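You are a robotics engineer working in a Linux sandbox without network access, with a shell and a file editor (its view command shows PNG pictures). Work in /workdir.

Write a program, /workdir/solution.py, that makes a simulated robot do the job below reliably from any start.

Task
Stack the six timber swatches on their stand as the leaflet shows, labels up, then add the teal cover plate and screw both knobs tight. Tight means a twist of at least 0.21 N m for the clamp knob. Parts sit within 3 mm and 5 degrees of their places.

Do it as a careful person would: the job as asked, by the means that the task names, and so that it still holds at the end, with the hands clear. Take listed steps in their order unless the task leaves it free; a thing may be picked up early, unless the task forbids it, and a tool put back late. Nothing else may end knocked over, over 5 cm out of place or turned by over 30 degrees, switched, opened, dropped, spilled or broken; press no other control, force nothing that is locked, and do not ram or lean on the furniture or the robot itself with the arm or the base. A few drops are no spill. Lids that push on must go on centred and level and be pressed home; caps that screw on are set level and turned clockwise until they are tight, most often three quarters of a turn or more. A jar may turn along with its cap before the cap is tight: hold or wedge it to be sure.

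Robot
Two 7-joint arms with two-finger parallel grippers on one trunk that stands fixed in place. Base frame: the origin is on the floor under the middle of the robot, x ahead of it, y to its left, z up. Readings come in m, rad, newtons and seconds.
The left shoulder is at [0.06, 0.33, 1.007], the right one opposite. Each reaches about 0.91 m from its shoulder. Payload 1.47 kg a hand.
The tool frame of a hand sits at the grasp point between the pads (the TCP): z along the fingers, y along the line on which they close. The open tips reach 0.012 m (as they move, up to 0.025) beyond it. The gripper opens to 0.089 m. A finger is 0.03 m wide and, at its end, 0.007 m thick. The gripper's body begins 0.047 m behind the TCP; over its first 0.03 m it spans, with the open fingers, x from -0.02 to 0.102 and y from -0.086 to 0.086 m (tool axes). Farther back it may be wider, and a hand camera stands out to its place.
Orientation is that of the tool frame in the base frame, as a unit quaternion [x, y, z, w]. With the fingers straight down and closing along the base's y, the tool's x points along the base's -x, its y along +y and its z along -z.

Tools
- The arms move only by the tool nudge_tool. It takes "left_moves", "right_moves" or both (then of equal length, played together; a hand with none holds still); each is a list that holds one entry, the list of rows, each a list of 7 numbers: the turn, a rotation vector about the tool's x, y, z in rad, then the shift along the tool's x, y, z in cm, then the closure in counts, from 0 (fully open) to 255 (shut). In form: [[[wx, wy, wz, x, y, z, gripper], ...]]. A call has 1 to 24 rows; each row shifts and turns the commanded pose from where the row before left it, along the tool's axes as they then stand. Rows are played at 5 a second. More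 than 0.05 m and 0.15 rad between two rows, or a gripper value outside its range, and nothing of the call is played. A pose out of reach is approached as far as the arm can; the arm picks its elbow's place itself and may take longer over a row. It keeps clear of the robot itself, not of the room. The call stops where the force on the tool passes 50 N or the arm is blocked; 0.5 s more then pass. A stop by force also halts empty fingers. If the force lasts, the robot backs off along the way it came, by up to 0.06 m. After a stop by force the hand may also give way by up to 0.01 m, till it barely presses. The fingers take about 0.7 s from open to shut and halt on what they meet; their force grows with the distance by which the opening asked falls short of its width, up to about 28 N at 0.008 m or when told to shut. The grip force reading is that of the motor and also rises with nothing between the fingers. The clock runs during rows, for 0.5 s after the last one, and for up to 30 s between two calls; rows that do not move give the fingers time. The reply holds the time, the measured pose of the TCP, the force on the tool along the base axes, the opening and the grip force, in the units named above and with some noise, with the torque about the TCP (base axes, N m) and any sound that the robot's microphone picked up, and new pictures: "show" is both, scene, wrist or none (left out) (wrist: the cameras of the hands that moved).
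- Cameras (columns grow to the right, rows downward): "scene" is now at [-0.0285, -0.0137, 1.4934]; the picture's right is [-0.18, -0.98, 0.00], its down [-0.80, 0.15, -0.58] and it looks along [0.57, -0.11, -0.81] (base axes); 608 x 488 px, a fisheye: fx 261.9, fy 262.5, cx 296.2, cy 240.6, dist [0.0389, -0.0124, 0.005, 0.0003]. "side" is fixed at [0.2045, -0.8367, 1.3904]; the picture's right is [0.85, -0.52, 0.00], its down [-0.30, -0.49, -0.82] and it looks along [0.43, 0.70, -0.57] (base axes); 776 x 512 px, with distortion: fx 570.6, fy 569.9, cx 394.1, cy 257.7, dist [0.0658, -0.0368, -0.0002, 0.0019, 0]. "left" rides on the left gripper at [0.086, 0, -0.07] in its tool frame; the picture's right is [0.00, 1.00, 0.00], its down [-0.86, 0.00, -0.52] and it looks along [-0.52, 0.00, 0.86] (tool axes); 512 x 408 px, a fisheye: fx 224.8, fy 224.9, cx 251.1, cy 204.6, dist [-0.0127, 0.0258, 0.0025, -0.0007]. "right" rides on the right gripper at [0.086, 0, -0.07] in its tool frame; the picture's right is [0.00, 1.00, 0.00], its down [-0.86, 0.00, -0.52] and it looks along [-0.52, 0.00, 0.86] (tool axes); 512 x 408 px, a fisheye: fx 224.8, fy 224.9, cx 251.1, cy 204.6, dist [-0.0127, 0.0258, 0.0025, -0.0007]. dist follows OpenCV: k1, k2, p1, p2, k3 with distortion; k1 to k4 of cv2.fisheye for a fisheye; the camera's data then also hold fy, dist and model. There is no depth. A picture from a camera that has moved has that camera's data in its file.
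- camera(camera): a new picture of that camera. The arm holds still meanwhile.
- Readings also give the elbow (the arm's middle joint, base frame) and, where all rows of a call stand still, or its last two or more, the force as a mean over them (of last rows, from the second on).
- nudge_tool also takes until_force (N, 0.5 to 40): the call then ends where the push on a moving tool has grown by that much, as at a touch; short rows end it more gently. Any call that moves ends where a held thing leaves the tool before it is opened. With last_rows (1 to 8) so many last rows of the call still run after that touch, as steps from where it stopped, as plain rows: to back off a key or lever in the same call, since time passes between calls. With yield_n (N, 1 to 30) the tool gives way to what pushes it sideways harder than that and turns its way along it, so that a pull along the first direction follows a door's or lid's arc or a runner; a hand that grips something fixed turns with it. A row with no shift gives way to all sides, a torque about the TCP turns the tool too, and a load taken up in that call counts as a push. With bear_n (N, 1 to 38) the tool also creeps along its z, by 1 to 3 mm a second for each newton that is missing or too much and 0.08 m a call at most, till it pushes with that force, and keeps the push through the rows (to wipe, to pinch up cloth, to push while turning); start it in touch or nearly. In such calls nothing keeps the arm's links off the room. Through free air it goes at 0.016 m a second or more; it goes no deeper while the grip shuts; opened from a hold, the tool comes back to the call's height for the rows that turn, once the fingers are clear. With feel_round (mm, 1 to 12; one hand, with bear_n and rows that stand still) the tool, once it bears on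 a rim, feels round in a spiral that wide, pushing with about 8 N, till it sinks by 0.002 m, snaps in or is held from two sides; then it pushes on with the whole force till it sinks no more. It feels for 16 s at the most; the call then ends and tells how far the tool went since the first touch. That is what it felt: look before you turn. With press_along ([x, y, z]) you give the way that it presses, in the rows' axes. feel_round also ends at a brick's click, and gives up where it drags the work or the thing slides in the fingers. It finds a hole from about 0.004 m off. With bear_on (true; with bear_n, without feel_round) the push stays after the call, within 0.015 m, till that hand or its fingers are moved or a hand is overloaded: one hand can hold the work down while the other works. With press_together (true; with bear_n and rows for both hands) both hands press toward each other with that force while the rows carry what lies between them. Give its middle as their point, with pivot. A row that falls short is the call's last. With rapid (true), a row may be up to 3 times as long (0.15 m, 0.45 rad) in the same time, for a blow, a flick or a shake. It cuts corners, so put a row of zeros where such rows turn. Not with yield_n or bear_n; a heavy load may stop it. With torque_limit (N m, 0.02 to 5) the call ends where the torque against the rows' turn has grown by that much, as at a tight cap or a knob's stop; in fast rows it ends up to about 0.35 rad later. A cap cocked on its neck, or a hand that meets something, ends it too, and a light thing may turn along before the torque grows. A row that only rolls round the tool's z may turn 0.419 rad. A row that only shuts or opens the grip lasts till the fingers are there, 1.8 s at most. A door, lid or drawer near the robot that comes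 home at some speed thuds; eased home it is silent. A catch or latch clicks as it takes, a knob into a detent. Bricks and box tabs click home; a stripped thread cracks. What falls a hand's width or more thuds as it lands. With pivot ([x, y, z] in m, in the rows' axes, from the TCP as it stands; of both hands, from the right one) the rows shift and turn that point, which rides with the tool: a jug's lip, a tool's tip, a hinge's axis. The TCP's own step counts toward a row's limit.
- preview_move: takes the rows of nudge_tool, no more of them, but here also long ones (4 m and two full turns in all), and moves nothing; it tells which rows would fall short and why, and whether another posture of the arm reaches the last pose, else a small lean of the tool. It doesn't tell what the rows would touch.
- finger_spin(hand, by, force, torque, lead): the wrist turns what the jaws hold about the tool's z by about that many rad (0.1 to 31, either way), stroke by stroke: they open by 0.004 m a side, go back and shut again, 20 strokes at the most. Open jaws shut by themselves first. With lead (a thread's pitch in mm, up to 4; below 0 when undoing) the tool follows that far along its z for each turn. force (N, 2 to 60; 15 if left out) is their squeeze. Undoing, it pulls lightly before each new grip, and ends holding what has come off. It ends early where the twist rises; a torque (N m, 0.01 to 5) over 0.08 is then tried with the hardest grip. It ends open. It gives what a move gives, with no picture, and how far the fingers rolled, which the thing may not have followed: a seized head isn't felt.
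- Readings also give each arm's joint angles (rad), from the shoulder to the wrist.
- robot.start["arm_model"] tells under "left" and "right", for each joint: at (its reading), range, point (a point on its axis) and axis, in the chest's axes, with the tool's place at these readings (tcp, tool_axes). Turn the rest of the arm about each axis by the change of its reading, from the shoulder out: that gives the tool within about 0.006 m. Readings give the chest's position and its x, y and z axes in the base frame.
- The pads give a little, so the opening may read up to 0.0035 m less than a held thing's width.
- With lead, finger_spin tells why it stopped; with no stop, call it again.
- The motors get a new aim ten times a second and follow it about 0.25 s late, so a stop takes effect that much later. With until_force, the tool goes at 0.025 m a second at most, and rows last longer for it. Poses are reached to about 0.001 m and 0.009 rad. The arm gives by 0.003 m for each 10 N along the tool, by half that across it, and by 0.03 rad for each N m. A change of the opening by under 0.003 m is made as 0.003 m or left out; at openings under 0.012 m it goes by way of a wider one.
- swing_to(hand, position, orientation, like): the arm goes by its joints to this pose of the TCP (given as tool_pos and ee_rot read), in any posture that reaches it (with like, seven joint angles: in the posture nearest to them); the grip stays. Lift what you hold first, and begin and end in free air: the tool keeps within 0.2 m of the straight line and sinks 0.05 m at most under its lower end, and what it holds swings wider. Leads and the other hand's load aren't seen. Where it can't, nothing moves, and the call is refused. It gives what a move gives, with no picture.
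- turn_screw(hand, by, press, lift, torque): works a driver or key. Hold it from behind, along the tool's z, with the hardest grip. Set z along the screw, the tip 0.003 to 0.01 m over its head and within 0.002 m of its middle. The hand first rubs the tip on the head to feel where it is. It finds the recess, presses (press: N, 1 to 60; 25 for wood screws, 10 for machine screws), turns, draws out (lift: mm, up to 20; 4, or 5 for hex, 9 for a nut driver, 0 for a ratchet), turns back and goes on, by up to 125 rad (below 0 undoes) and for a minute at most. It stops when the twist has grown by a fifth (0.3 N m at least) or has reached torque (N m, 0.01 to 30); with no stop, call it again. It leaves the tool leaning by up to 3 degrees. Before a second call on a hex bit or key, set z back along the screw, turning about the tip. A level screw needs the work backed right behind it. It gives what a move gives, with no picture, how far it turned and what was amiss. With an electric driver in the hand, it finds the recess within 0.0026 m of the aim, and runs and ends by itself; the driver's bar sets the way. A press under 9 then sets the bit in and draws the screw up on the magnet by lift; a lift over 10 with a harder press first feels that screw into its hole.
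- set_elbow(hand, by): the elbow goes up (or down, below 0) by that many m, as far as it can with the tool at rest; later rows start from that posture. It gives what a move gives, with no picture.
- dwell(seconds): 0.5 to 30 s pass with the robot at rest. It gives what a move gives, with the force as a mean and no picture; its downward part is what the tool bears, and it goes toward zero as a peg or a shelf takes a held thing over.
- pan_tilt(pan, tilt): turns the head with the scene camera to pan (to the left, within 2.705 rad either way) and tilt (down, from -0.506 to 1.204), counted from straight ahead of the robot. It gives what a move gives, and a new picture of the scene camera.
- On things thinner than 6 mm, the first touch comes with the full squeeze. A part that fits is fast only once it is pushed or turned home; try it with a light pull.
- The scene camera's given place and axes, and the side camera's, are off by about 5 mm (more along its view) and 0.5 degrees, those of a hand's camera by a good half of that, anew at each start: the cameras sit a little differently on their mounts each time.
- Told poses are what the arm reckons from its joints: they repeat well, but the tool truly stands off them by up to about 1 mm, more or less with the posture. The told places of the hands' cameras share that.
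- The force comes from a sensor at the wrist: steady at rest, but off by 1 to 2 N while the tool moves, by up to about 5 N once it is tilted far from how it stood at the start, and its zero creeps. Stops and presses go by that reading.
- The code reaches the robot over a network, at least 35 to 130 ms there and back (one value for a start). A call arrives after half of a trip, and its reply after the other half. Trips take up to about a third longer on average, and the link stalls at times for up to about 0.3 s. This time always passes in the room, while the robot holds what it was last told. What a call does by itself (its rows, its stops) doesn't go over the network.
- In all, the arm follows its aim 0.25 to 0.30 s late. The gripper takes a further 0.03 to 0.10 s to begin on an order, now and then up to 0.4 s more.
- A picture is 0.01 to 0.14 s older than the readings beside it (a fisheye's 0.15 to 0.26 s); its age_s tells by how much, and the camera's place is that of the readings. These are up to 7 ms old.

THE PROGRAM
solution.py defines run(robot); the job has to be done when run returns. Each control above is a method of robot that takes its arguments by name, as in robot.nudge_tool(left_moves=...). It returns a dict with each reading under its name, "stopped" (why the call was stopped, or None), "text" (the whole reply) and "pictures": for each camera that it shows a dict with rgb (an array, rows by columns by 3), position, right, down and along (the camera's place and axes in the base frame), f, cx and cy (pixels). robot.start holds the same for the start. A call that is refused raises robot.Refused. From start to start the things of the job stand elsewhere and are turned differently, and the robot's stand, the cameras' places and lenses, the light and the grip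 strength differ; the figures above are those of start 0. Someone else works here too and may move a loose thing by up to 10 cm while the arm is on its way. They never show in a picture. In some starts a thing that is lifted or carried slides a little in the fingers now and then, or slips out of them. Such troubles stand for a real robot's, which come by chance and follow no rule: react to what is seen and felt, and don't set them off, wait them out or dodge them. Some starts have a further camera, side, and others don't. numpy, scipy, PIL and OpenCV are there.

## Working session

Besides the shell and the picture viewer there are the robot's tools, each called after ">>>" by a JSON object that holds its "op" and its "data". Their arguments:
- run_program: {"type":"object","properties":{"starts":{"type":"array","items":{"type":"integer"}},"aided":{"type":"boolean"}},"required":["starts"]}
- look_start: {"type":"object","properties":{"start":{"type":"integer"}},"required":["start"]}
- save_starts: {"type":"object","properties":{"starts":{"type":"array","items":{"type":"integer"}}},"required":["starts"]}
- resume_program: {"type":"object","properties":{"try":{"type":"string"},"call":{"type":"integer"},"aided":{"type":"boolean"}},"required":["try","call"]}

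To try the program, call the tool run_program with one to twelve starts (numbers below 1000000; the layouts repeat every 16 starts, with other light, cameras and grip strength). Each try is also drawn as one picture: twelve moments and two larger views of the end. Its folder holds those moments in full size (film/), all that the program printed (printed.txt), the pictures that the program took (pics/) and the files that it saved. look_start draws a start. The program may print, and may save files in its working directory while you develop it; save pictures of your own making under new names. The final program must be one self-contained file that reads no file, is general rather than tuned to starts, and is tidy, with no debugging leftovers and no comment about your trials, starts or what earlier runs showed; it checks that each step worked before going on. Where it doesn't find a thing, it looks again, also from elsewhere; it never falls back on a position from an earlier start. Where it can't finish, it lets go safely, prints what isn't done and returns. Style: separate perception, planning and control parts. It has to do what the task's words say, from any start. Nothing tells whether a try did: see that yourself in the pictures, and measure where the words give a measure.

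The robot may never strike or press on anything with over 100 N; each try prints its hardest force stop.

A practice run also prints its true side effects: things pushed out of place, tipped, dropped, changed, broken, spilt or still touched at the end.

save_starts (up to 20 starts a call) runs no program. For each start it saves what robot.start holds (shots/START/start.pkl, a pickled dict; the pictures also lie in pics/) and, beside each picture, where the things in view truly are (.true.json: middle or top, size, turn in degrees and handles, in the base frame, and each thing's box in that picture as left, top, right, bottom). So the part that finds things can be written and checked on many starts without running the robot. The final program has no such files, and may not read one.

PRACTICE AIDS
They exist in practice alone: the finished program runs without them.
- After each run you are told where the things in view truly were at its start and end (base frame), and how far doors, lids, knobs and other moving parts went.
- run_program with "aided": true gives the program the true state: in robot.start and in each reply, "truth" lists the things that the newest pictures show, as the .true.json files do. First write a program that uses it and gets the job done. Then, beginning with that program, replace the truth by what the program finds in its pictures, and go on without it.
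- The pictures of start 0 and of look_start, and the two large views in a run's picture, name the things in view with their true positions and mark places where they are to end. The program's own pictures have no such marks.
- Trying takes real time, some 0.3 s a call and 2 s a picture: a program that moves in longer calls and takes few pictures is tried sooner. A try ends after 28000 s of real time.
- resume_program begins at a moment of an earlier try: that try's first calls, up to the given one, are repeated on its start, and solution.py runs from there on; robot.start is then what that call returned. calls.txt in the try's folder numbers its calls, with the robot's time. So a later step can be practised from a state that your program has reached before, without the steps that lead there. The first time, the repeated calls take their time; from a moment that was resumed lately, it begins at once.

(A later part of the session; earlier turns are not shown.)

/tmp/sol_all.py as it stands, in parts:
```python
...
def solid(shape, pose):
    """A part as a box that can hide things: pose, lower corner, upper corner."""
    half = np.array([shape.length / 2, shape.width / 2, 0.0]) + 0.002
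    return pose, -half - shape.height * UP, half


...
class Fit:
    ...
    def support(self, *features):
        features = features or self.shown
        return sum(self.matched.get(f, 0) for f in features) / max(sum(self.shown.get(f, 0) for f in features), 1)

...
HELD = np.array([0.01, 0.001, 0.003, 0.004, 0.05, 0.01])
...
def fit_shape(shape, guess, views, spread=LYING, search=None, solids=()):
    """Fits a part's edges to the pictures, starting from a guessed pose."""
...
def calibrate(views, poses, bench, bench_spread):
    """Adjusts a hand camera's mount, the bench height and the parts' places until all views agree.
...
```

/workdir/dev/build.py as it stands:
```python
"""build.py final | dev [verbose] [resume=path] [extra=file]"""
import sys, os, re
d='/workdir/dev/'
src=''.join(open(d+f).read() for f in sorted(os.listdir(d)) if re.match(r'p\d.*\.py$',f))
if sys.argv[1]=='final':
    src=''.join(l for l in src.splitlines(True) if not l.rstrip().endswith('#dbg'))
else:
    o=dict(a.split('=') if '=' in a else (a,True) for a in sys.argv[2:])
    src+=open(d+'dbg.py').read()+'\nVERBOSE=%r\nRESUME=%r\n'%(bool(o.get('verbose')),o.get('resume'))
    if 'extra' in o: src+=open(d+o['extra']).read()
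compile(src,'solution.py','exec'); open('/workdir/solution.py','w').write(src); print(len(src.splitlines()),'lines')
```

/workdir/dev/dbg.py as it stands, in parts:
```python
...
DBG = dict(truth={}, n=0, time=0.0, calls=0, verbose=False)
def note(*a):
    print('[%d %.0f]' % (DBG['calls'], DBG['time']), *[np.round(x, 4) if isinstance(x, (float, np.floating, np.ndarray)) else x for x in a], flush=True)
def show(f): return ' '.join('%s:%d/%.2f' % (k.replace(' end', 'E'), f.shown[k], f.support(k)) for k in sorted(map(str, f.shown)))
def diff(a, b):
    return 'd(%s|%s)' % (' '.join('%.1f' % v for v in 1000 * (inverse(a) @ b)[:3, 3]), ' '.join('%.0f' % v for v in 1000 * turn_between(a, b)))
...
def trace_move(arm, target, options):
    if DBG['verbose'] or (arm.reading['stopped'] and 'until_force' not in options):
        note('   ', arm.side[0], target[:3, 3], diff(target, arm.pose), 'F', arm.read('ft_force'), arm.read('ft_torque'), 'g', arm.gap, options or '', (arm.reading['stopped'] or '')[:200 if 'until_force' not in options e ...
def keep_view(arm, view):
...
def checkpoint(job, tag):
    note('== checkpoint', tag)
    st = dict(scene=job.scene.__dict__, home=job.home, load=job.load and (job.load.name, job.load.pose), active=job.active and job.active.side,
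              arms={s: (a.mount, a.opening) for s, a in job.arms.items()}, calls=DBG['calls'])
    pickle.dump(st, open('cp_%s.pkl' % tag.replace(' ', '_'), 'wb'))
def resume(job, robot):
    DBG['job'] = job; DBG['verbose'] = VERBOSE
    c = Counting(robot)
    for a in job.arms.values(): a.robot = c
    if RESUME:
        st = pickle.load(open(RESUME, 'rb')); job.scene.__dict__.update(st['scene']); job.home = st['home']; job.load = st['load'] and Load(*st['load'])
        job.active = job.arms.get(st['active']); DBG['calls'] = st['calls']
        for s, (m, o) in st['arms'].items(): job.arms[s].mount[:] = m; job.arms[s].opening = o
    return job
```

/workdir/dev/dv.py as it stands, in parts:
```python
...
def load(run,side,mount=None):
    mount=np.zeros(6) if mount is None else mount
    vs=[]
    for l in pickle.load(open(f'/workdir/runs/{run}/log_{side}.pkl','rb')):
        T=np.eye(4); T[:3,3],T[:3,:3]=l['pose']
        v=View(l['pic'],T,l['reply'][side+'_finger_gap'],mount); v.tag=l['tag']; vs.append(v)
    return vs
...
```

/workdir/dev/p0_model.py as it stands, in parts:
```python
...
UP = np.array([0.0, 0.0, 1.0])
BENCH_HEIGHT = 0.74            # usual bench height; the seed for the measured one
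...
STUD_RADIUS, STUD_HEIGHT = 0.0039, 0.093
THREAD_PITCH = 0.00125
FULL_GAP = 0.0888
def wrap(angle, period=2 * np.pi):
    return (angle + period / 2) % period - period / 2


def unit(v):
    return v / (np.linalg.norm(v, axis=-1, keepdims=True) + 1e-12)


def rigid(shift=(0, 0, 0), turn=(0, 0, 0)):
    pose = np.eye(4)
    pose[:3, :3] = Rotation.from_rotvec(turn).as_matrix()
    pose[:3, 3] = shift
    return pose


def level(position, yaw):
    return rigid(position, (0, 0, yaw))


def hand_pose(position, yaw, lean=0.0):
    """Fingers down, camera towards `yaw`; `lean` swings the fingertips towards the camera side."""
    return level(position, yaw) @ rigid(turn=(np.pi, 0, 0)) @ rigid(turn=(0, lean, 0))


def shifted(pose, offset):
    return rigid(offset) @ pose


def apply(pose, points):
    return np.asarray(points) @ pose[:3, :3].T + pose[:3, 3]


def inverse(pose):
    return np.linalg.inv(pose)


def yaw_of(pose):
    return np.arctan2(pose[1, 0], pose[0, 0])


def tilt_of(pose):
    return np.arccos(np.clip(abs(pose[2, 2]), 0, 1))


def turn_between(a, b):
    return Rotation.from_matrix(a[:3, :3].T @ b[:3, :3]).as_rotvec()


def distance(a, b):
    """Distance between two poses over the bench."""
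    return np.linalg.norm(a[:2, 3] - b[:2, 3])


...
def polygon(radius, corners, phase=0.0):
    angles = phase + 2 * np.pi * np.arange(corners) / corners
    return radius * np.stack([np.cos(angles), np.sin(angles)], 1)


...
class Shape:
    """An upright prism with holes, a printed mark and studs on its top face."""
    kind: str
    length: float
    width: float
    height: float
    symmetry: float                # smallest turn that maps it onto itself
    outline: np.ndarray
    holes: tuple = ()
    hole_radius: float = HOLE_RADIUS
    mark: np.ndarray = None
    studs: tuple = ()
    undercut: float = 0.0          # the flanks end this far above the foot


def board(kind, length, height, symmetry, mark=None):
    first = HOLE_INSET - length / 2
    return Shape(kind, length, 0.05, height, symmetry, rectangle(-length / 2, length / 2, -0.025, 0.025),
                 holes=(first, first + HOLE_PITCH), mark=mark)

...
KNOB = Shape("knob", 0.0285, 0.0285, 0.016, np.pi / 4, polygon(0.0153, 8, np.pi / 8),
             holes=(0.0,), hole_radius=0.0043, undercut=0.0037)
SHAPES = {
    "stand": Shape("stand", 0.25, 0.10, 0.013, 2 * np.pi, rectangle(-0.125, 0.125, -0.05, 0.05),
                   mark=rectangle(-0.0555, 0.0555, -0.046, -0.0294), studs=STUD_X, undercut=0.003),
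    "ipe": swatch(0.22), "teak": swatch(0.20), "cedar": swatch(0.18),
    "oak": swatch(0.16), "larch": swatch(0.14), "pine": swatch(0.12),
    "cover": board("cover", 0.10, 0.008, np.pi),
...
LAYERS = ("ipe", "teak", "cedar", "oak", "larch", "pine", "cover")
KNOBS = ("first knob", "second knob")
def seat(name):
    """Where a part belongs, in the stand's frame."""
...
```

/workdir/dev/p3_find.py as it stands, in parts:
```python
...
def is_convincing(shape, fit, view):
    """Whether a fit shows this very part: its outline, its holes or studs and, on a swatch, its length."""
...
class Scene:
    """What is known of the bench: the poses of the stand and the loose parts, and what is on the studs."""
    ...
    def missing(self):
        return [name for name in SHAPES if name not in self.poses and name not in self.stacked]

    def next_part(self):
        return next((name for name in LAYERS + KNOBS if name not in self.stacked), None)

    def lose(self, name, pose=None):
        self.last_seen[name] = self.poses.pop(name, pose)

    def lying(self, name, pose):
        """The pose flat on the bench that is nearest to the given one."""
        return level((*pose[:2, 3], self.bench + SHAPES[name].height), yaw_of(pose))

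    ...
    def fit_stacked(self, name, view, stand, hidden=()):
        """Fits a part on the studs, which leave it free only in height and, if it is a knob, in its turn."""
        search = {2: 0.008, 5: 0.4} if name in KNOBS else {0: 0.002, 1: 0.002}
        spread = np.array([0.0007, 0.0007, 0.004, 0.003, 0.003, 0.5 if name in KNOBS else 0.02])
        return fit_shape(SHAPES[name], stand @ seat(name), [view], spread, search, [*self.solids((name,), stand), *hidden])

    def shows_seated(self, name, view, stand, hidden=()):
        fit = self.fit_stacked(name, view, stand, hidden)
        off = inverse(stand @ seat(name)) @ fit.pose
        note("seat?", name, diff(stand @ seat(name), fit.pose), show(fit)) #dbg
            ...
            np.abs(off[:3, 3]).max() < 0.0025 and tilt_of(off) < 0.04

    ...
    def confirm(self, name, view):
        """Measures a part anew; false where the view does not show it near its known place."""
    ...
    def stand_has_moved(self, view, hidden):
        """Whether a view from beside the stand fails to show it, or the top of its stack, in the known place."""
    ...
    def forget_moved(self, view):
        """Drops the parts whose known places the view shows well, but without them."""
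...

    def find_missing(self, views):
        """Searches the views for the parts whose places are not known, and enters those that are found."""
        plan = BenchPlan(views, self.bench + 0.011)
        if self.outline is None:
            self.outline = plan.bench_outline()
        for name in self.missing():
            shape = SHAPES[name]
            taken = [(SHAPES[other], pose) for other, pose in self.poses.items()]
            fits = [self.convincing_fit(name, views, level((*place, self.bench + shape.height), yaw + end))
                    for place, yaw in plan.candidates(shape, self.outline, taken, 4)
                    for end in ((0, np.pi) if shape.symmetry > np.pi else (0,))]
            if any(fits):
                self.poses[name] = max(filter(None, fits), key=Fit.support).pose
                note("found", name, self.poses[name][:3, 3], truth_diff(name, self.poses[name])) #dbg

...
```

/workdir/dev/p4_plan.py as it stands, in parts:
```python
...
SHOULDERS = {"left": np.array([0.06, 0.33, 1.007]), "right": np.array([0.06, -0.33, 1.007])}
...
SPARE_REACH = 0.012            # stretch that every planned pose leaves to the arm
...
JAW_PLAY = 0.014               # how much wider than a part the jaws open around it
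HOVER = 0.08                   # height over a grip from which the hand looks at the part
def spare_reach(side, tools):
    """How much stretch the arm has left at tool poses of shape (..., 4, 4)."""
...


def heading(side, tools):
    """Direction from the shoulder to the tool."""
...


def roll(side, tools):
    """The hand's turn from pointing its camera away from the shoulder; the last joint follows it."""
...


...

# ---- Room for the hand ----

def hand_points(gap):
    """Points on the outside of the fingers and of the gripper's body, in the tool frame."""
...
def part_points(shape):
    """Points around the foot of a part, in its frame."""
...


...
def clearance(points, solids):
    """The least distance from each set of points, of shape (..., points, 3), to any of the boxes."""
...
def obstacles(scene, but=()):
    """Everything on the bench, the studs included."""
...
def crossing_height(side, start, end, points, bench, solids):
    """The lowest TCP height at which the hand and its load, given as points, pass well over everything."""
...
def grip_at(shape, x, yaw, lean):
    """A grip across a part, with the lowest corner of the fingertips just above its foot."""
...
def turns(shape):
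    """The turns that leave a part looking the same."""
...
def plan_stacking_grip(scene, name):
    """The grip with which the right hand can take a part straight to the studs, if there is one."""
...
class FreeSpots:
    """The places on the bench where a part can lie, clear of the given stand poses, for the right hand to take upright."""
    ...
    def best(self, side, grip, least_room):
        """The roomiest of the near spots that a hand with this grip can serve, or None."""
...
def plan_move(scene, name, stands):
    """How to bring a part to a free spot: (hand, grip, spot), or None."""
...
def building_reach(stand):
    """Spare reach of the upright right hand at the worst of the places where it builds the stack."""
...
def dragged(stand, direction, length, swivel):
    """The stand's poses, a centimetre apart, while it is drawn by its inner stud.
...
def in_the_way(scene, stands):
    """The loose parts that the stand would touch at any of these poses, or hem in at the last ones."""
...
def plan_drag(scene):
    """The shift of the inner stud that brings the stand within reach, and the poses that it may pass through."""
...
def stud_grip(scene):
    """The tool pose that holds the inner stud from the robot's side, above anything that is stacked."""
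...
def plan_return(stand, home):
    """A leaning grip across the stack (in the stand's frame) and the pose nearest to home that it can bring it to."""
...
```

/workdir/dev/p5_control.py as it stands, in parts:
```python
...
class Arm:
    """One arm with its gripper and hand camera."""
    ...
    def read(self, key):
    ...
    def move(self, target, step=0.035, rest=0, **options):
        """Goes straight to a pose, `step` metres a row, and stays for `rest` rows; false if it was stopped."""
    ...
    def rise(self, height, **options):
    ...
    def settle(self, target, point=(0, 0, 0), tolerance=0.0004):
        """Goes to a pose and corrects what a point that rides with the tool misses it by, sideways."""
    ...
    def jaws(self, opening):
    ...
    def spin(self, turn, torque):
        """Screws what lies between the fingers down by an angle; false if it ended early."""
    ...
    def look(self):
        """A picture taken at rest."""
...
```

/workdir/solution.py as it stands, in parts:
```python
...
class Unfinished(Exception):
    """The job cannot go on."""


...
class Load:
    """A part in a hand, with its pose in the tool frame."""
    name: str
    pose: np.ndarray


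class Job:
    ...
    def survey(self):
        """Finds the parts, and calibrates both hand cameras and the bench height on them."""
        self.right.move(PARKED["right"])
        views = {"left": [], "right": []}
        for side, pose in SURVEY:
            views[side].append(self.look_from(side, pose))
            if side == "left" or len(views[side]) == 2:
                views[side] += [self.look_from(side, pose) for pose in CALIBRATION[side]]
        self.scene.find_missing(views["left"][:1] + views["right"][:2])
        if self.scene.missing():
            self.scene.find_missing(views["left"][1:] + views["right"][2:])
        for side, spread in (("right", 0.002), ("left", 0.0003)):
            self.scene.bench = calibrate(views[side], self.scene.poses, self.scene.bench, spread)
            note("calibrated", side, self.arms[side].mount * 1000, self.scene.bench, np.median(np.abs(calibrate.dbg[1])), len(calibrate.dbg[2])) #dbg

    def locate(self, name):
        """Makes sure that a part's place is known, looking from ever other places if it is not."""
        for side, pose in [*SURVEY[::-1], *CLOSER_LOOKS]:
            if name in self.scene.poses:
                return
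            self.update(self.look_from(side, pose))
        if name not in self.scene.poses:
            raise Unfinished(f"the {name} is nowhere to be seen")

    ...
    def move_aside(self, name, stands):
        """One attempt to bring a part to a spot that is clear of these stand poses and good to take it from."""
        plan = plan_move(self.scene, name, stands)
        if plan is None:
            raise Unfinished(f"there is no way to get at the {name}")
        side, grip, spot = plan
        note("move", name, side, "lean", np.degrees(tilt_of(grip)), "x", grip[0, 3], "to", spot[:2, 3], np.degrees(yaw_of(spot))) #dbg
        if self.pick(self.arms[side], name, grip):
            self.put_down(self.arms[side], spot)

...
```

```bash
cd /workdir/dev; cat > p6_job.py <<'EOF'
# ======================================================================================
# The job
# ======================================================================================

MOST_STEPS, MOST_SETBACKS = 90, 25
TIGHT, TWIST_AIM = 0.21, 0.275     # N m; the aim leaves room for the sensor's noise
PARKED = {"left": hand_pose((0.42, 0.40, 1.02), 0), "right": hand_pose((0.42, -0.42, 1.02), 0)}
SURVEY = [(side, hand_pose((0.56, y, 0.96), 0, np.radians(25))) for side, y in (("left", 0.16), ("right", -0.42), ("right", -0.13))]
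CLOSER_LOOKS = [(side, hand_pose((0.62, y, 0.92), yaw, np.radians(15))) for yaw in (0.0, 0.9, -0.9)
                for side, y in (("right", -0.25), ("right", -0.05), ("right", -0.48), ("left", 0.08), ("left", 0.28))]
CALIBRATION = {"right": [hand_pose((0.66, -0.16, 0.90), yaw) for yaw in np.radians([110, 0, -110])],
               "left": [hand_pose((0.68, 0.20, 0.89), yaw) for yaw in np.radians([80, -80])]}
OVER_STAND = hand_pose((0, 0, STUD_HEIGHT + 0.045), 0)
HOLE_SEARCH = [(0, 0), (0, 0), *polygon(0.0008, 6)[[0, 3, 1, 4, 2, 5]]]


class Unfinished(Exception):
    """The job cannot go on."""


class Setback(Exception):
    """A step has gone wrong; the job goes on from the state that this has left."""


@dataclass
class Load:
    """A part in a hand, with its pose in the tool frame."""
    name: str
    pose: np.ndarray


class Job:
    def __init__(self, robot):
        self.arms = {side: Arm(robot, side) for side in SHOULDERS}
        self.right = self.arms["right"]
        self.active = None             # the arm that is out over the bench
        self.load = None
        self.scene = Scene()
        self.tight = []
        self.home = None               # where the stand stood before it was drawn closer
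        self.measured = None           # the stand's pose as last measured from straight above

    def work(self):
        if self.scene.outline is None: #dbg
            self.survey() #dbg
        setbacks = 0
        for _ in range(MOST_STEPS):
            checkpoint(self, "%04d" % DBG["calls"]) #dbg
            try:
                if len(self.tight) == len(KNOBS):
                    return self.return_stand()
                self.next_step()
            except Setback as setback:
                print(f"Setback: {setback}.")
                setbacks += 1
                if setbacks > MOST_SETBACKS:
                    break
        raise Unfinished("too much has gone wrong")

    def next_step(self):
        scene, name = self.scene, self.scene.next_part()
        loose = [knob for knob in KNOBS if knob in scene.stacked and knob not in self.tight]
        if self.load:
            self.put_away()
        elif scene.missing():
            self.locate(scene.missing()[0])
        elif building_reach(scene.poses["stand"]) < SPARE_REACH:
            self.draw_stand_closer()
        elif self.measured is not scene.poses["stand"]:
            self.measure_stand()
        elif loose:
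            self.screw_down(loose[0])
        elif (grip := plan_stacking_grip(scene, name)) is None:
            self.move_aside(name, [scene.poses["stand"]])
        else:
            self.pick(self.right, name, grip)
            self.stack()

    def undone(self):
        return [f"the {name} is not on the stand" for name in LAYERS + KNOBS if name not in self.scene.stacked] + \
               [f"the {name} is not tight" for name in KNOBS if name in self.scene.stacked and name not in self.tight]

    # ---- Getting about ----

    def go(self, arm, target, **options):
        """A straight move through free air."""
        arrived = np.allclose(target, arm.aim) or arm.move(target, **options)
        self.check_load(arm)
        if not arrived:
            arm.rise(0.04)
            raise Setback(f"the {arm.side} hand was stopped on its way")

    def travel(self, arm, target):
        """Takes a hand over everything to a pose; the other hand makes room first."""
        if self.active not in (None, arm):
            self.park()
        self.active = arm
        if distance(arm.aim, target) > 0.012 or np.linalg.norm(turn_between(arm.aim, target)) > 0.1:
            if self.load:
                points = np.vstack([hand_points(arm.gap), apply(self.load.pose, part_points(SHAPES[self.load.name]))])
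                height = crossing_height(arm.side, arm.aim, target, points, self.scene.bench, obstacles(self.scene))
                heights = max(height, arm.aim[2, 3]), height
            else:
                heights = [max(self.scene.bench + STUD_HEIGHT + 0.05, pose[2, 3]) for pose in (arm.aim, target)]
            for pose, height in zip((arm.aim, target), heights):
                self.go(arm, shifted(pose, (height - pose[2, 3]) * UP))
        self.go(arm, target)

    def park(self):
        if self.active:
            self.travel(self.active, PARKED[self.active.side])
            self.active = None

    def look_from(self, side, pose):
        arm = self.arms[side]
        arm.opening = FULL_GAP
        self.travel(arm, pose)
        return arm.look()

    # ---- Finding things ----

    def survey(self):
        """Finds the parts, and calibrates both hand cameras and the bench height on them."""
        self.right.move(PARKED["right"])
        views = {"left": [], "right": []}
        for side, pose in SURVEY:
            views[side].append(self.look_from(side, pose))
            if side == "left" or len(views[side]) == 2:
                views[side] += [self.look_from(side, pose) for pose in CALIBRATION[side]]
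        self.scene.find_missing(views["left"][:1] + views["right"][:2])
        if self.scene.missing():
            self.scene.find_missing(views["left"][1:] + views["right"][2:])
        for side, spread in (("right", 0.002), ("left", 0.0003)):
            self.scene.bench = calibrate(views[side], self.scene.poses, self.scene.bench, spread)
            note("calibrated", side, self.arms[side].mount * 1000, self.scene.bench, np.median(np.abs(calibrate.dbg[1])), len(calibrate.dbg[2])) #dbg

    def locate(self, name):
        """Looks for a part around the place where it was last, and then all over the bench."""
        near = looks_at(self.scene.last_seen[name]) if name in self.scene.last_seen else []
        for side, pose in [*near, *SURVEY[::-1], *CLOSER_LOOKS]:
            self.update(self.look_from(side, pose))
            if name in self.scene.poses:
                return
        raise Unfinished(f"the {name} is nowhere to be seen")

    def update(self, view):
        self.scene.forget_moved(view)
        if self.scene.missing():
            self.scene.find_missing([view])

    def recognise(self, name, view):
        """Measures a part from close by and checks that it is still about where it was."""
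        scene, before = self.scene, self.scene.poses[name]
        if not scene.confirm(name, view):
            scene.lose(name)
        self.update(view)
        if name not in scene.poses or distance(before, scene.poses[name]) > 0.012 or \
                abs(wrap(yaw_of(before) - yaw_of(scene.poses[name]), SHAPES[name].symmetry)) > 0.4:
            raise Setback(f"the {name} is not where it was")

    # ---- Taking and putting down ----

    def check_load(self, arm):
        if self.load and arm.gap < SHAPES[self.load.name].width - 0.008:
            load, self.load = self.load, None
            note("SLIPPED", load.name, arm.gap, (arm.pose @ load.pose)[:3, 3], np.degrees(yaw_of(arm.pose @ load.pose))) #dbg
            self.scene.lose(load.name, arm.pose @ load.pose)
            arm.rise(0.03)
            raise Setback(f"the {load.name} slipped out of the fingers")

    def pick(self, arm, name, grip):
        shape, scene = SHAPES[name], self.scene
        self.recognise(name, self.look_from(arm.side, shifted(scene.poses[name] @ grip, HOVER * UP)))
        target = scene.poses[name] @ grip
        if clearance(apply(target, hand_points(shape.width + JAW_PLAY)), obstacles(scene, but=(name,))) <= 0:
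            raise Setback(f"something is in the way of the {name}")
        arm.opening = shape.width + JAW_PLAY
        self.go(arm, shifted(target, 0.025 * UP))
        arm.move(target, step=0.005, until_force=4)
        if arm.pose[2, 3] < target[2, 3] + 0.003:
            arm.settle(target, tolerance=0.0007)
            arm.jaws(0.0)
            note("gripped", name, arm.gap, arm.read("ft_force"), diff(target, arm.pose)) #dbg
        if arm.opening > 0 or abs(arm.gap - shape.width) > 0.004:
            arm.jaws(max(arm.gap, shape.width + JAW_PLAY))
            arm.rise(HOVER)
            scene.lose(name)
            raise Setback(f"the fingers missed the {name}")
        self.load = Load(name, inverse(grip))
        self.load.pose[[0, 2], 3] = (inverse(arm.pose) @ scene.poses.pop(name))[[0, 2], 3]
        self.go(arm, shifted(arm.aim, 0.03 * UP), step=0.015)

    def measure_load(self, arm):
        """Finds how the held part sits between the fingers now, and returns the picture."""
        view = arm.look()
        self.check_load(arm)
        guess = view.tool @ self.load.pose
        fits = [fit_shape(SHAPES[self.load.name], guess, [view], HELD, {0: along, 2: 0.004, 4: pitch})
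                for along, pitch in ((0.006, 0.06), (0.016, 0.2))]
        fit = fits[fits[1].support() > fits[0].support() + 0.05]
        note("held", self.load.name, diff(guess, fit.pose), show(fit)) #dbg
        if fit.support() > 0.6:
            self.load.pose = inverse(view.tool) @ fit.pose
        return view

    def put_down(self, arm, spot):
        name = self.load.name
        self.travel(arm, shifted(spot @ inverse(self.load.pose), 0.03 * UP))
        self.measure_load(arm)
        target = spot @ inverse(self.load.pose)
        self.go(arm, shifted(target, 0.012 * UP))
        arm.move(shifted(target, -0.004 * UP), step=0.003, until_force=3)
        self.check_load(arm)
        self.scene.poses[name] = self.scene.lying(name, arm.pose @ self.load.pose)
        self.load = None
        arm.jaws(SHAPES[name].width + JAW_PLAY)
        arm.rise(0.05)

    def move_aside(self, name, stands):
        """Brings a part to a spot that is clear of these stand poses and good to take it from."""
        plan = plan_move(self.scene, name, stands)
        if plan is None:
            raise Unfinished(f"there is no way to get at the {name}")
        side, grip, spot = plan
        note("move", name, side, "lean", np.degrees(tilt_of(grip)), "x", grip[0, 3], "to", spot[:2, 3], np.degrees(yaw_of(spot))) #dbg
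        self.pick(self.arms[side], name, grip)
        self.put_down(self.arms[side], spot)

    def put_away(self):
        """Frees the hand of a part that cannot go on as planned."""
        arm, scene = self.active, self.scene
        arm.rise(max(scene.bench + STUD_HEIGHT + 0.05 - arm.aim[2, 3], 0.005))
        view = self.measure_load(arm)
        if "stand" not in scene.poses:
            scene.find_missing([view], but=self.load.name)
        stands = [scene.poses["stand"] if "stand" in scene.poses else scene.last_seen["stand"]]
        spot = FreeSpots(scene, self.load.name, arm.pose @ self.load.pose, stands).best(arm.side, inverse(self.load.pose), 0.001)
        if spot is None:
            raise Unfinished(f"there is no room to put the {self.load.name} down")
        self.put_down(arm, spot)

    # ---- The stand ----

    def measure_stand(self):
        """Measures the stand from straight above, and evens out the scatter between such measurements."""
        scene, earlier = self.scene, self.measured
        view = self.look_from("right", scene.poses["stand"] @ OVER_STAND)
        self.recognise("stand", view)
        now = scene.poses["stand"]
        if earlier is not None and distance(earlier, now) < 0.0012 and np.linalg.norm(turn_between(earlier, now)) < 0.008:
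            scene.poses["stand"] = earlier @ rigid(0.3 * (inverse(earlier) @ now)[:3, 3], 0.3 * turn_between(earlier, now))
        self.measured = scene.poses["stand"]
        return view

    def slide_stand(self, grip, goal, opening):
        """Grips the stand at a tool pose and slides it until the tool is at the goal."""
        arm = self.right
        arm.opening = opening
        self.go(arm, grip @ rigid((0, 0, -0.055)))
        if arm.move(grip, step=0.005, until_force=4):
            arm.jaws(0.0)
            arm.move(shifted(goal, 0.005 * unit(goal[:3, 3] - grip[:3, 3])), step=0.005)
            arm.move(arm.pose)
            arm.jaws(opening)
        arm.move(arm.aim @ rigid((0, 0, -0.08)))
        arm.jaws(FULL_GAP)

    def draw_stand_closer(self):
        """Clears a part out of the stand's way or, once that is free, draws the stand closer by its inner stud."""
        scene = self.scene
        shift, swept = plan_drag(scene)
        note("drag", shift, in_the_way(scene, swept), building_reach(scene.poses["stand"])) #dbg
        if hindrances := in_the_way(scene, swept):
            return self.move_aside(hindrances[0], swept)
        self.recognise("stand", self.look_from("right", stud_grip(scene) @ rigid((0, 0, -0.08))))
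        if scene.missing() or in_the_way(scene, swept):
            return
        if self.home is None:
            self.home = scene.poses["stand"]
        self.slide_stand(stud_grip(scene), shifted(stud_grip(scene), shift + 0.003 * unit(shift)), 0.028)
        self.find_stand_near(dragged(scene.poses["stand"], unit(shift), np.linalg.norm(shift), 0.6)[-1])

    def find_stand_near(self, guess):
        self.scene.poses["stand"] = guess
        view = self.right.look()
        if not self.scene.confirm("stand", view):
            self.scene.lose("stand")
        self.update(view)

    def return_stand(self):
        """Slides the finished stand back to where it stood, as far as the arm reaches."""
        if "stand" not in self.scene.poses:
            self.locate("stand")
        if self.home is not None:
            grip, goal = plan_return(self.scene.poses["stand"], self.home)
            self.recognise("stand", self.look_from("right", self.scene.poses["stand"] @ grip @ rigid((0, 0, -0.08))))
            self.slide_stand(self.scene.poses["stand"] @ grip, goal @ grip, FULL_GAP - 0.01)
            self.find_stand_near(goal)
            note("returned", diff(self.home, goal), diff(self.home, self.scene.poses.get("stand", np.eye(4)))) #dbg

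    # ---- Stacking ----

    def over_seat(self, height):
        """The tool pose with the held part lined up on the studs, its foot at that height over the stand's plate."""
        place = seat(self.load.name)
        place[2, 3] = height + SHAPES[self.load.name].height
        return self.scene.poses["stand"] @ place @ inverse(self.load.pose)

    def foot_height(self):
        """How high the held part's foot is over the stand's plate, at its holes."""
        shape = SHAPES[self.load.name]
        return apply(inverse(self.scene.poses["stand"]) @ self.right.pose @ self.load.pose, shape.foot)[2]

    def stack(self):
        """Puts the held part onto the studs."""
        arm, scene, name = self.right, self.scene, self.load.name
        shape = SHAPES[name]
        self.load.pose = max((self.load.pose @ level((0, 0, 0), turn) for turn in turns(shape)), key=lambda pose: pose[0, 0])
        self.travel(arm, shifted(self.over_seat(STUD_HEIGHT + 0.015), -0.085 * scene.poses["stand"][:3, 1]))
        view = self.measure_load(arm)
        if scene.stand_has_moved(view, [solid(shape, view.tool @ self.load.pose)]):
            scene.lose("stand")
            raise Setback("the stand is not where it was")
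        self.go(arm, self.over_seat(STUD_HEIGHT + 0.012))
        self.thread()
        if name in LAYERS:
            self.lower()
        self.load = None
        scene.stacked.append(name)
        arm.jaws(shape.width + JAW_PLAY)
        if name in LAYERS:
            arm.rise(STUD_HEIGHT + 0.035 - seat(name)[2, 3])
            self.check_layer(name)

    def thread(self):
        """Feels the held part over the stud tips and, unless it is a knob, past the shoulders below them."""
        arm, shape = self.right, SHAPES[self.load.name]
        depth = 0.004 if shape.kind == "knob" else 0.017
        floor = max(STUD_HEIGHT - depth, seat(self.load.name)[2, 3] - shape.height + 0.003)
        height = STUD_HEIGHT + 0.004
        for dx, dy in HOLE_SEARCH:
            self.measure_load(arm)
            aside = rigid((dx, dy, 0))
            arm.settle(aside @ self.over_seat(height), apply(self.load.pose, shape.foot))
            self.check_load(arm)
            arm.move(aside @ self.over_seat(floor - 0.006), step=0.002, until_force=3 if shape.kind == "knob" else 2.5)
            self.check_load(arm)
            if self.foot_height() < floor:
                return
            note("BLOCKED", self.load.name, self.foot_height() * 1000, arm.read("ft_force"), (arm.reading["stopped"] or "")[:60]) #dbg
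            height = self.foot_height() + 0.005
            arm.rise(0.005)
        self.measured = None
        raise Setback(f"the {self.load.name} does not go onto the studs")

    def lower(self):
        """Slides the held part down the studs until it rests."""
        arm, name = self.right, self.load.name
        rest = seat(name)[2, 3] - SHAPES[name].height
        for _ in range(5):
            arm.rise(rest - 0.003 - self.foot_height(), step=0.004, until_force=5)
            self.check_load(arm)
            note("lowered", name, (self.foot_height() - rest) * 1000, arm.read("ft_force")) #dbg
            if self.foot_height() < rest + 0.002:
                return
            self.measure_load(arm)
            arm.move(self.over_seat(self.foot_height() + 0.001), step=0.002)

    def check_layer(self, name):
        scene = self.scene
        view = self.look_from("right", scene.poses["stand"] @ OVER_STAND)
        if not scene.shows_seated(name, view, scene.poses["stand"]):
            scene.stacked.remove(name)
            scene.lose(name, scene.poses["stand"] @ seat(name))
            raise Setback(f"the {name} does not sit in its place")
        self.measure_stand()

    # ---- The knobs ----

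    def knob_grip(self, name, knob, hand_roll):
        """The upright grip on two flats of a knob on its stud, about at that roll of the hand."""
        home = self.scene.poses["stand"] @ seat(name)
        yaw = heading("right", home) + hand_roll
        yaw += wrap(yaw_of(knob) - yaw, KNOB.symmetry)
        return level((*home[:2, 3], max(knob[2, 3], home[2, 3]) + 0.0015), yaw) @ grip_at(KNOB, 0, 0, 0)

    def sight_knob(self, name):
        """Looks at a knob on its stud from just above; returns its pose and how far it has to go down."""
        arm, stand = self.right, self.scene.poses["stand"]
        home = stand @ seat(name)
        arm.opening = KNOB.width + JAW_PLAY
        over = hand_pose(home[:3, 3] + 0.035 * UP, yaw_of(stand))
        if distance(arm.aim, home) < 0.01:
            self.go(arm, shifted(arm.aim, (over[2, 3] - arm.aim[2, 3]) * UP))
        self.travel(arm, over)
        fit = self.scene.fit_stacked(name, arm.look(), stand)
        note("knob", name, diff(home, fit.pose), show(fit)) #dbg
        if not is_convincing(KNOB, fit, None) or distance(fit.pose, home) > 0.003:
            self.measured = None
            raise Setback(f"the {name} is not seen on its stud")
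        return fit.pose, fit.pose[2, 3] - home[2, 3]

    def take_knob(self, grip):
        """Brings the open fingers down around a knob."""
        arm = self.right
        self.go(arm, shifted(grip, (arm.aim[2, 3] - grip[2, 3]) * UP))
        if not arm.move(grip, step=0.004, until_force=4):
            arm.rise(0.02)
            raise Setback("the fingers do not get around the knob")
        arm.settle(grip)

    def screw_down(self, name):
        """Spins a knob down its stud, checks that it is down, and tightens it."""
        arm = self.right
        knob, left = self.sight_knob(name)
        if left > 0.0012:
            self.take_knob(self.knob_grip(name, knob, 0.0))
            for turn in range(1, int(left / THREAD_PITCH) + 3):
                if not arm.spin(2 * np.pi, 0.2):
                    break
                arm.settle(self.knob_grip(name, level(knob[:3, 3] - turn * THREAD_PITCH * UP, yaw_of(arm.pose)),
                                          roll("right", arm.pose)))
            knob, left = self.sight_knob(name)
            if left > 0.002:
                raise Setback(f"the {name} has not gone down its stud")
        self.take_knob(self.knob_grip(name, knob, 1.2))
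        twist = self.tighten()
        print(f"The {name} took a twist of {twist:.2f} N m.")
        if twist > TIGHT + 0.035:
            self.tight.append(name)
        arm.rise(0.03)

    def tighten(self):
        """Turns the knob between the fingers slowly to the twist aimed at; returns the greatest steady twist."""
        arm = self.right
        zero = np.mean([arm.twist(0.0) for _ in range(4)])
        arm.jaws(0.0)
        gap, twists, greatest = arm.gap, [], 0.0
        while greatest < TWIST_AIM and roll("right", arm.aim) > -1.7 and arm.gap < gap + 0.001:
            twists.append(arm.twist(0.05 if greatest > 0.12 else 0.1) - zero)
            greatest = max(greatest, sum(twists[-4:]) / 4)
        note("twists", zero, np.round(twists, 2).tolist(), gap, arm.gap, arm.read("ft_force")) #dbg
        arm.jaws(KNOB.width + JAW_PLAY)
        return greatest

    def clear_hands(self):
        """Puts down what a hand still holds and takes both hands away."""
        if self.load:
            self.put_away()
        self.park()


def run(robot):
    job = Job(robot)
    job = resume(job, robot) #dbg
    try:
        job.work()
    except (Unfinished, Setback, robot.Refused) as trouble:
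        print(f"Stopping: {trouble}.")
    try:
        job.clear_hands()
    except (Unfinished, Setback, robot.Refused) as trouble:
        print(f"The hands could not be taken away: {trouble}.")
    print("Not done: " + "; ".join(job.undone()) + "." if job.undone() else "The stack is built and both knobs are tight.")
EOF
python - <<'EOF'
s=open('p0_model.py').read()
s=s.replace('''    undercut: float = 0.0          # the flanks end this far above the foot
''','''    undercut: float = 0.0          # the flanks end this far above the foot

    @property
    def foot(self):
        """The point of the underside in the midst of the holes."""
        return np.array([np.mean(self.holes), 0.0, -self.height])
''')
open('p0_model.py','w').write(s)
s=open('p3_find.py').read()
s=s.replace("def find_missing(self, views):","def find_missing(self, views, but=None):").replace('''        for name in self.missing():
            shape = SHAPES[name]''','''        for name in (name for name in self.missing() if name != but):
            shape = SHAPES[name]''')
open('p3_find.py','w').write(s)
s=open('p4_plan.py').read()
s=s.replace('''# ---- Room for the hand ----''','''def looks_at(pose):
    """Hands and tool poses from which a place on the bench is seen closely from three sides."""
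    place = np.array([*pose[:2, 3], BENCH_HEIGHT + 0.16])
    side = "right" if place[1] < 0.08 else "left"
    looks = []
    for turn in (0.0, 1.3, -1.3):
        yaw = heading(side, pose) + turn
        tool = hand_pose(place - level((0, 0, 0), yaw)[:3, 0] * 0.03, yaw)
        while spare_reach(side, tool) < SPARE_REACH:
            tool = shifted(tool, 0.01 * unit((SHOULDERS[side] - place) * (1, 1, 0)))
        looks.append((side, tool))
    return looks


# ---- Room for the hand ----''')
open('p4_plan.py','w').write(s)
s=open('dbg.py').read()
s=s.replace("st = dict(scene=job.scene.__dict__, home=job.home,","st = dict(scene=job.scene.__dict__, home=job.home, tight=job.tight, measured=job.measured,")
s=s.replace("    note('== checkpoint', tag)\n","")
s=s.replace("job.home = st['home'];","job.home = st['home']; job.tight = st.get('tight', []); job.measured = st.get('measured');")
open('dbg.py','w').write(s)
EOF
python t7.py; python build.py dev verbose resume=/workdir/runs/007_start6/cp_cover.pkl
```

```text
0 8.1s [-0.049  0.009] sec>r0 cov>r0 | tea>l12,0(0.61 0.07 55) oak>l0,0(0.62 0.09 19) lar>l12,0(0.61 0.10 -6) ret 0
1 9.9s [-0.05  0.  ] fir>r0 sec>r0 cov>r0 | ipe>r0,0(0.75 -0.41 1) tea>l0,0(0.60 0.12 -73) ced>r0,0(0.71 -0.51 9) oak>l0,0(0.58 0.12 -68) lar>l12,0(0.61 0.10 -3) ret 0
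2 8.5s [-0.079  0.014] sec>r0 cov>r0 | tea>l0,0(0.58 0.11 80) oak>l0,0(0.58 0.12 -71) lar>l0,0(0.61 0.10 22) ret 44
3 11.5s [-0.066 -0.024] sec>r0 cov>r0 | tea>l0,0(0.58 0.09 73) ced>r12,0(0.71 -0.51 1) oak>l0,0(0.58 0.12 68) lar>l0,0(0.62 0.09 8) ret 0
4 14.4s [-0.11  0.  ] fir>r0 sec>r0 cov>r0 | ipe>r12,0(0.75 -0.44 -29) tea>l0,0(0.57 0.04 86) oak>l0,0(0.62 0.09 8) lar>l0,0(0.61 0.10 6) ret 0
5 15.4s [-0.11  0.  ] fir>r0 sec>r0 cov>r0 | tea>l0,0(0.60 0.07 69) oak>l0,0(0.58 0.12 71) lar>l12,0(0.62 0.09 11) ret 0
6 8.1s [-0.079  0.014] cov>r0 | tea>l0,0(0.56 0.05 92) ced>r12,0(0.71 -0.53 12) oak>l0,0(0.56 0.06 87) lar>l0,0(0.60 0.11 57) ret 15
7 6.5s [-0.056 -0.021] cov>r0 | tea>l0,0(0.57 0.04 92) oak>l0,0(0.62 0.09 9) lar>l0,0(0.61 0.10 4) ret 8
8 4.7s [-0.049 -0.009] cov>r0 | tea>l0,0(0.60 0.12 -67) oak>l12,0(0.58 0.12 68) lar>l0,0(0.61 0.10 13) ret 0
9 5.4s [-0.049  0.009] cov>r0 | tea>l0,0(0.60 0.11 -67) oak>l12,0(0.62 0.07 18) lar>l0,0(0.61 0.10 0) ret 0
10 9.8s [-0.047 -0.017] sec>r0 cov>r0 | tea>l0,0(0.57 0.10 -86) ced>r24,0(0.71 -0.51 -16) oak>l0,0(0.57 0.10 -90) lar>l0,0(0.62 0.09 -2) ret 0
11 11.7s [-0.09  0.  ] sec>r0 cov>r0 | tea>l12,0(0.56 0.04 92) oak>l0,0(0.62 0.07 19) lar>l0,0(0.61 0.10 6) ret 16
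12 9.4s [-0.06  0.  ] sec>r0 cov>r0 | tea>l0,0(0.56 0.10 90) ced>r12,0(0.71 -0.51 -28) oak>l0,0(0.56 0.15 -93) lar>l0,0(0.61 0.10 9) ret 11
13 6.3s [-0.06  0.  ] cov>r0 | tea>l0,0(0.61 0.10 -67) oak>l0,0(0.62 0.09 12) lar>l0,0(0.62 0.09 4) pin>r0,25(0.73 -0.34 1) ret 19
14 3.5s [-0.078 -0.045] | tea>r12,0(0.73 -0.36 30) ced>r0,0(0.71 -0.50 3) oak>l0,0(0.62 0.07 -5) lar>l0,0(0.61 0.10 -7) ret 16
15 6.9s [-0.08  0.  ] fir>r0 sec>r0 | tea>r12,0(0.68 -0.39 -6) ced>r12,0(0.71 -0.51 0) oak>l0,0(0.62 0.07 12) lar>l0,0(0.61 0.10 0) ret 0
1537 lines
```

```bash
cd /workdir/dev; python - <<'EOF'
s=open('p6_job.py').read()
s=s.replace('''        if self.scene.outline is None: #dbg
            self.survey() #dbg
''','''        self.survey()
''').replace('''        self.right.move(PARKED["right"])
''','''        if self.scene.outline is not None: return #dbg
        self.right.move(PARKED["right"])
''')
open('p6_job.py','w').write(s)
EOF
python build.py dev resume=/workdir/runs/007_start6/cp_cover.pkl
```

```text
1537 lines
```

>>> {"op": "resume_program", "data": {"try": "007_start6", "call": 299, "aided": true}}

```text
start 6: the program crashed; ended at 522 s after 14 calls; force stops 0; side effects: none; picture: runs/011_start6/film.png
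truly, at the start (base frame, m): swatch stand middle [0.765, -0.106, 0.793], turned -81.0 degrees; ipe swatch middle [0.712, -0.395, 0.746], turned 5.0 degrees; teak swatch middle [0.652, 0.094, 0.746], turned 2.0 degrees; cedar swatch middle [0.747, -0.519, 0.746], turned 12.0 degrees; oak swatch middle [0.728, 0.28, 0.746], turned 12.0 degrees; larch swatch middle [0.654, 0.183, 0.746], turned -3.0 degrees; pine swatch middle [0.661, -0.302, 0.746], turned 9.0 degrees; cover plate middle [0.62, -0.013, 0.744], turned -82.0 degrees; clamp knob middle [0.604, -0.161, 0.748], turned -102.0 degrees; clamp knob middle [0.651, -0.228, 0.748], turned -97.0 degrees
truly, at the end (base frame, m): swatch stand middle [0.712, -0.096, 0.793], turned -64.0 degrees; ipe swatch middle [0.711, -0.094, 0.759], turned -64.0 degrees; teak swatch middle [0.708, -0.086, 0.771], turned -64.0 degrees; cedar swatch middle [0.703, -0.076, 0.783], turned -64.0 degrees; oak swatch middle [0.699, -0.068, 0.795], turned -64.0 degrees; larch swatch middle [0.694, -0.058, 0.807], turned -64.0 degrees; pine swatch middle [0.69, -0.05, 0.819], turned -64.0 degrees; cover plate middle [0.686, -0.041, 0.829], turned 116.0 degrees; clamp knob middle [0.597, -0.052, 0.87], turned -132.0 degrees; clamp knob middle [0.651, -0.228, 0.748], turned -97.0 degrees; swatch stack leaflet middle [0.964, -0.041, 0.873], turned -92.0 degrees
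[301 506] seat? cover d(-0.6 0.5 -0.6|-0 -0 -5) hole:32/0.78 holeE:10/0.90 labelE:10/1.00 side:40/1.00
[301 506] confirm stand d(0.5 0.3 -0.2|-2 1 0) holeE:1/1.00 labelE:20/1.00 mark:2/0.96 side:100/1.00 stud:4/0.75 T(0.3 -0.7 -0.5)
[304 511] confirm first knob d(-0.8 0.3 -0.7|-0 -0 -2) hole:16/1.00 side:33/1.00 T(-0.6 -0.1 -0.9)
[308 517] gripped first knob 0.0292 [0.4, -0.1, 0.2] d(0.2 -0.5 -0.1|2 -1 -3)
Traceback (most recent call last):
  File "solution.py", line 1477, in run
    job.work()
    ~~~~~~~~^^
  File "solution.py", line 1071, in work
    self.next_step()
    ~~~~~~~~~~~~~~^^
  File "solution.py", line 1096, in next_step
    self.stack()
    ~~~~~~~~~~^^
  File "solution.py", line 1340, in stack
    view = self.measure_load(arm)
  File "solution.py", line 1220, in measure_load
    fit = fits[fits[1].support() > fits[0].support() + 0.05]
          ~~~~^^^^^^^^^^^^^^^^^^^^^^^^^^^^^^^^^^^^^^^^^^^^^^
TypeError: list indices must be integers or slices, not numpy.bool
```

```bash
cd /workdir/dev; python - <<'EOF'
s=open('p6_job.py').read()
s=s.replace('''        fits = [fit_shape(SHAPES[self.load.name], guess, [view], HELD, {0: along, 2: 0.004, 4: pitch})
                for along, pitch in ((0.006, 0.06), (0.016, 0.2))]
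        fit = fits[fits[1].support() > fits[0].support() + 0.05]
''','''        near, wide = (fit_shape(SHAPES[self.load.name], guess, [view], HELD, {0: along, 2: 0.004, 4: pitch})
                      for along, pitch in ((0.006, 0.06), (0.016, 0.2)))
        fit = wide if wide.support() > near.support() + 0.05 else near
''')
open('p6_job.py','w').write(s)
EOF
python build.py dev resume=/workdir/runs/007_start6/cp_cover.pkl; python -m pyflakes ../solution.py 2>&1 | head
```

```text
1537 lines
python3.13: No module named pyflakes
```

>>> {"op": "resume_program", "data": {"try": "007_start6", "call": 299, "aided": true}}

```text
start 6: the program ran to its end; ended at 1519 s after 393 calls; force stops 0; side effects: none; picture: runs/012_start6/film.png
truly, at the start (base frame, m): swatch stand middle [0.765, -0.106, 0.793], turned -81.0 degrees; ipe swatch middle [0.712, -0.395, 0.746], turned 5.0 degrees; teak swatch middle [0.652, 0.094, 0.746], turned 2.0 degrees; cedar swatch middle [0.747, -0.519, 0.746], turned 12.0 degrees; oak swatch middle [0.728, 0.28, 0.746], turned 12.0 degrees; larch swatch middle [0.654, 0.183, 0.746], turned -3.0 degrees; pine swatch middle [0.661, -0.302, 0.746], turned 9.0 degrees; cover plate middle [0.62, -0.013, 0.744], turned -82.0 degrees; clamp knob middle [0.604, -0.161, 0.748], turned -102.0 degrees; clamp knob middle [0.651, -0.228, 0.748], turned -97.0 degrees
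truly, at the end (base frame, m): swatch stand middle [0.754, -0.096, 0.793], turned -85.0 degrees; ipe swatch middle [0.754, -0.093, 0.759], turned -86.0 degrees; teak swatch middle [0.754, -0.084, 0.771], turned -85.0 degrees; cedar swatch middle [0.753, -0.073, 0.783], turned -85.0 degrees; oak swatch middle [0.752, -0.064, 0.795], turned -85.0 degrees; larch swatch middle [0.751, -0.053, 0.807], turned -85.0 degrees; pine swatch middle [0.75, -0.044, 0.819], turned -85.0 degrees; cover plate middle [0.75, -0.034, 0.829], turned 94.0 degrees; clamp knob middle [0.747, -0.006, 0.841], turned 167.0 degrees; clamp knob middle [0.752, -0.062, 0.841], turned 118.0 degrees
e it was.
[662 1464] seat? cover d(0.5 0.3 0.4|0 -0 -2) holeE:2/1.00 labelE:2/1.00 side:20/1.00
[662 1464] seat? cover d(-0.0 0.0 -0.6|0 0 0) labelE:10/0.00 side:18/0.61
[662 1464] found stand [ 0.7127 -0.0963  0.7542] T(0.7 -0.3 -0.4)
[665 1468] seat? cover d(-0.7 0.5 -2.6|0 2 -2) holeE:2/1.00 side:40/0.97
[665 1468] unconfirmed stand holeE:2/1.00 labelE:20/1.00 mark:2/1.00 side:100/1.00
[665 1468] seat? cover d(0.8 2.2 4.2|0 0 7) holeE:2/0.00 labelE:10/0.90 side:40/0.35
[665 1468] seat? cover d(-0.7 0.5 -2.6|0 2 -2) holeE:2/1.00 side:40/0.97
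[665 1468] seat? cover d(0.0 1.8 1.4|0 0 35) holeE:1/0.00 side:39/0.14
[665 1468] seat? cover d(-0.1 0.4 -3.4|0 0 -7) holeE:1/0.00 labelE:10/0.70 side:40/0.90
Setback: the stand is not where it was.
[670 1479] seat? cover d(0.6 0.3 0.5|0 -0 -1) holeE:2/1.00 labelE:2/1.00 side:20/1.00
[670 1479] seat? cover d(-0.0 0.0 -0.6|0 0 0) labelE:10/0.00 side:18/0.61
[670 1479] found stand [ 0.7124 -0.0962  0.7542] T(0.4 -0.2 -0.4)
[673 1484] seat? cover d(-0.7 0.5 -2.6|0 2 -3) holeE:2/1.00 side:40/1.00
[673 1484] unconfirmed stand holeE:2/1.00 labelE:20/1.00 mark:2/1.00 side:100/1.00
[673 1484] seat? cover d(0.6 1.8 4.9|0 0 21) holeE:2/0.15 labelE:10/0.90 side:40/0.31
[673 1484] seat? cover d(-0.7 0.5 -2.6|0 2 -3) holeE:2/1.00 side:40/1.00
[673 1484] seat? cover d(-0.0 1.3 0.1|0 0 48) holeE:1/0.00 side:38/0.16
[673 1484] seat? cover d(1.2 0.3 -3.3|0 -0 -9) holeE:2/0.03 labelE:10/1.00 side:40/0.90
Setback: the stand is not where it was.
[678 1494] seat? cover d(0.6 0.3 0.4|0 -0 -1) holeE:2/1.00 labelE:2/1.00 side:20/1.00
[678 1494] seat? cover d(-0.0 0.0 -0.7|0 0 0) labelE:10/0.00 side:18/0.61
[678 1494] found stand [ 0.7125 -0.0964  0.7539] T(0.5 -0.4 -0.4)
[681 1499] seat? cover d(-0.5 0.5 -2.5|0 2 -4) holeE:2/1.00 side:40/1.00
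[681 1499] confirm stand d(0.6 -0.1 0.5|-0 -0 1) holeE:2/1.00 labelE:20/1.00 mark:2/1.00 side:100/1.00 T(0.7 -1.0 -0.3)
[690 1514] seat? cover d(-0.6 0.6 -2.5|0 1 -7) holeE:2/1.00 side:40/0.97
[690 1514] unconfirmed stand holeE:4/0.45 labelE:14/1.00 mark:2/1.00 side:78/1.00
[690 1514] seat? cover d(-0.0 1.2 -2.4|0 -0 30) holeE:2/0.11 side:40/0.18
[690 1514] seat? cover d(-0.6 0.6 -2.5|0 1 -7) holeE:2/1.00 side:40/0.97
[690 1514] seat? cover d(-0.0 0.2 -2.6|0 -0 -6) holeE:1/0.00 side:40/0.17
[690 1514] seat? cover d(0.1 0.5 -3.1|-0 0 -11) holeE:2/0.00 labelE:10/1.00 side:40/0.88
[690 1514] returned d(-4.4 -12.4 -0.1|-0 -0 0) d(-219.0 -739.9 -754.3|-0 0 1421)
The stack is built and both knobs are tight.
```

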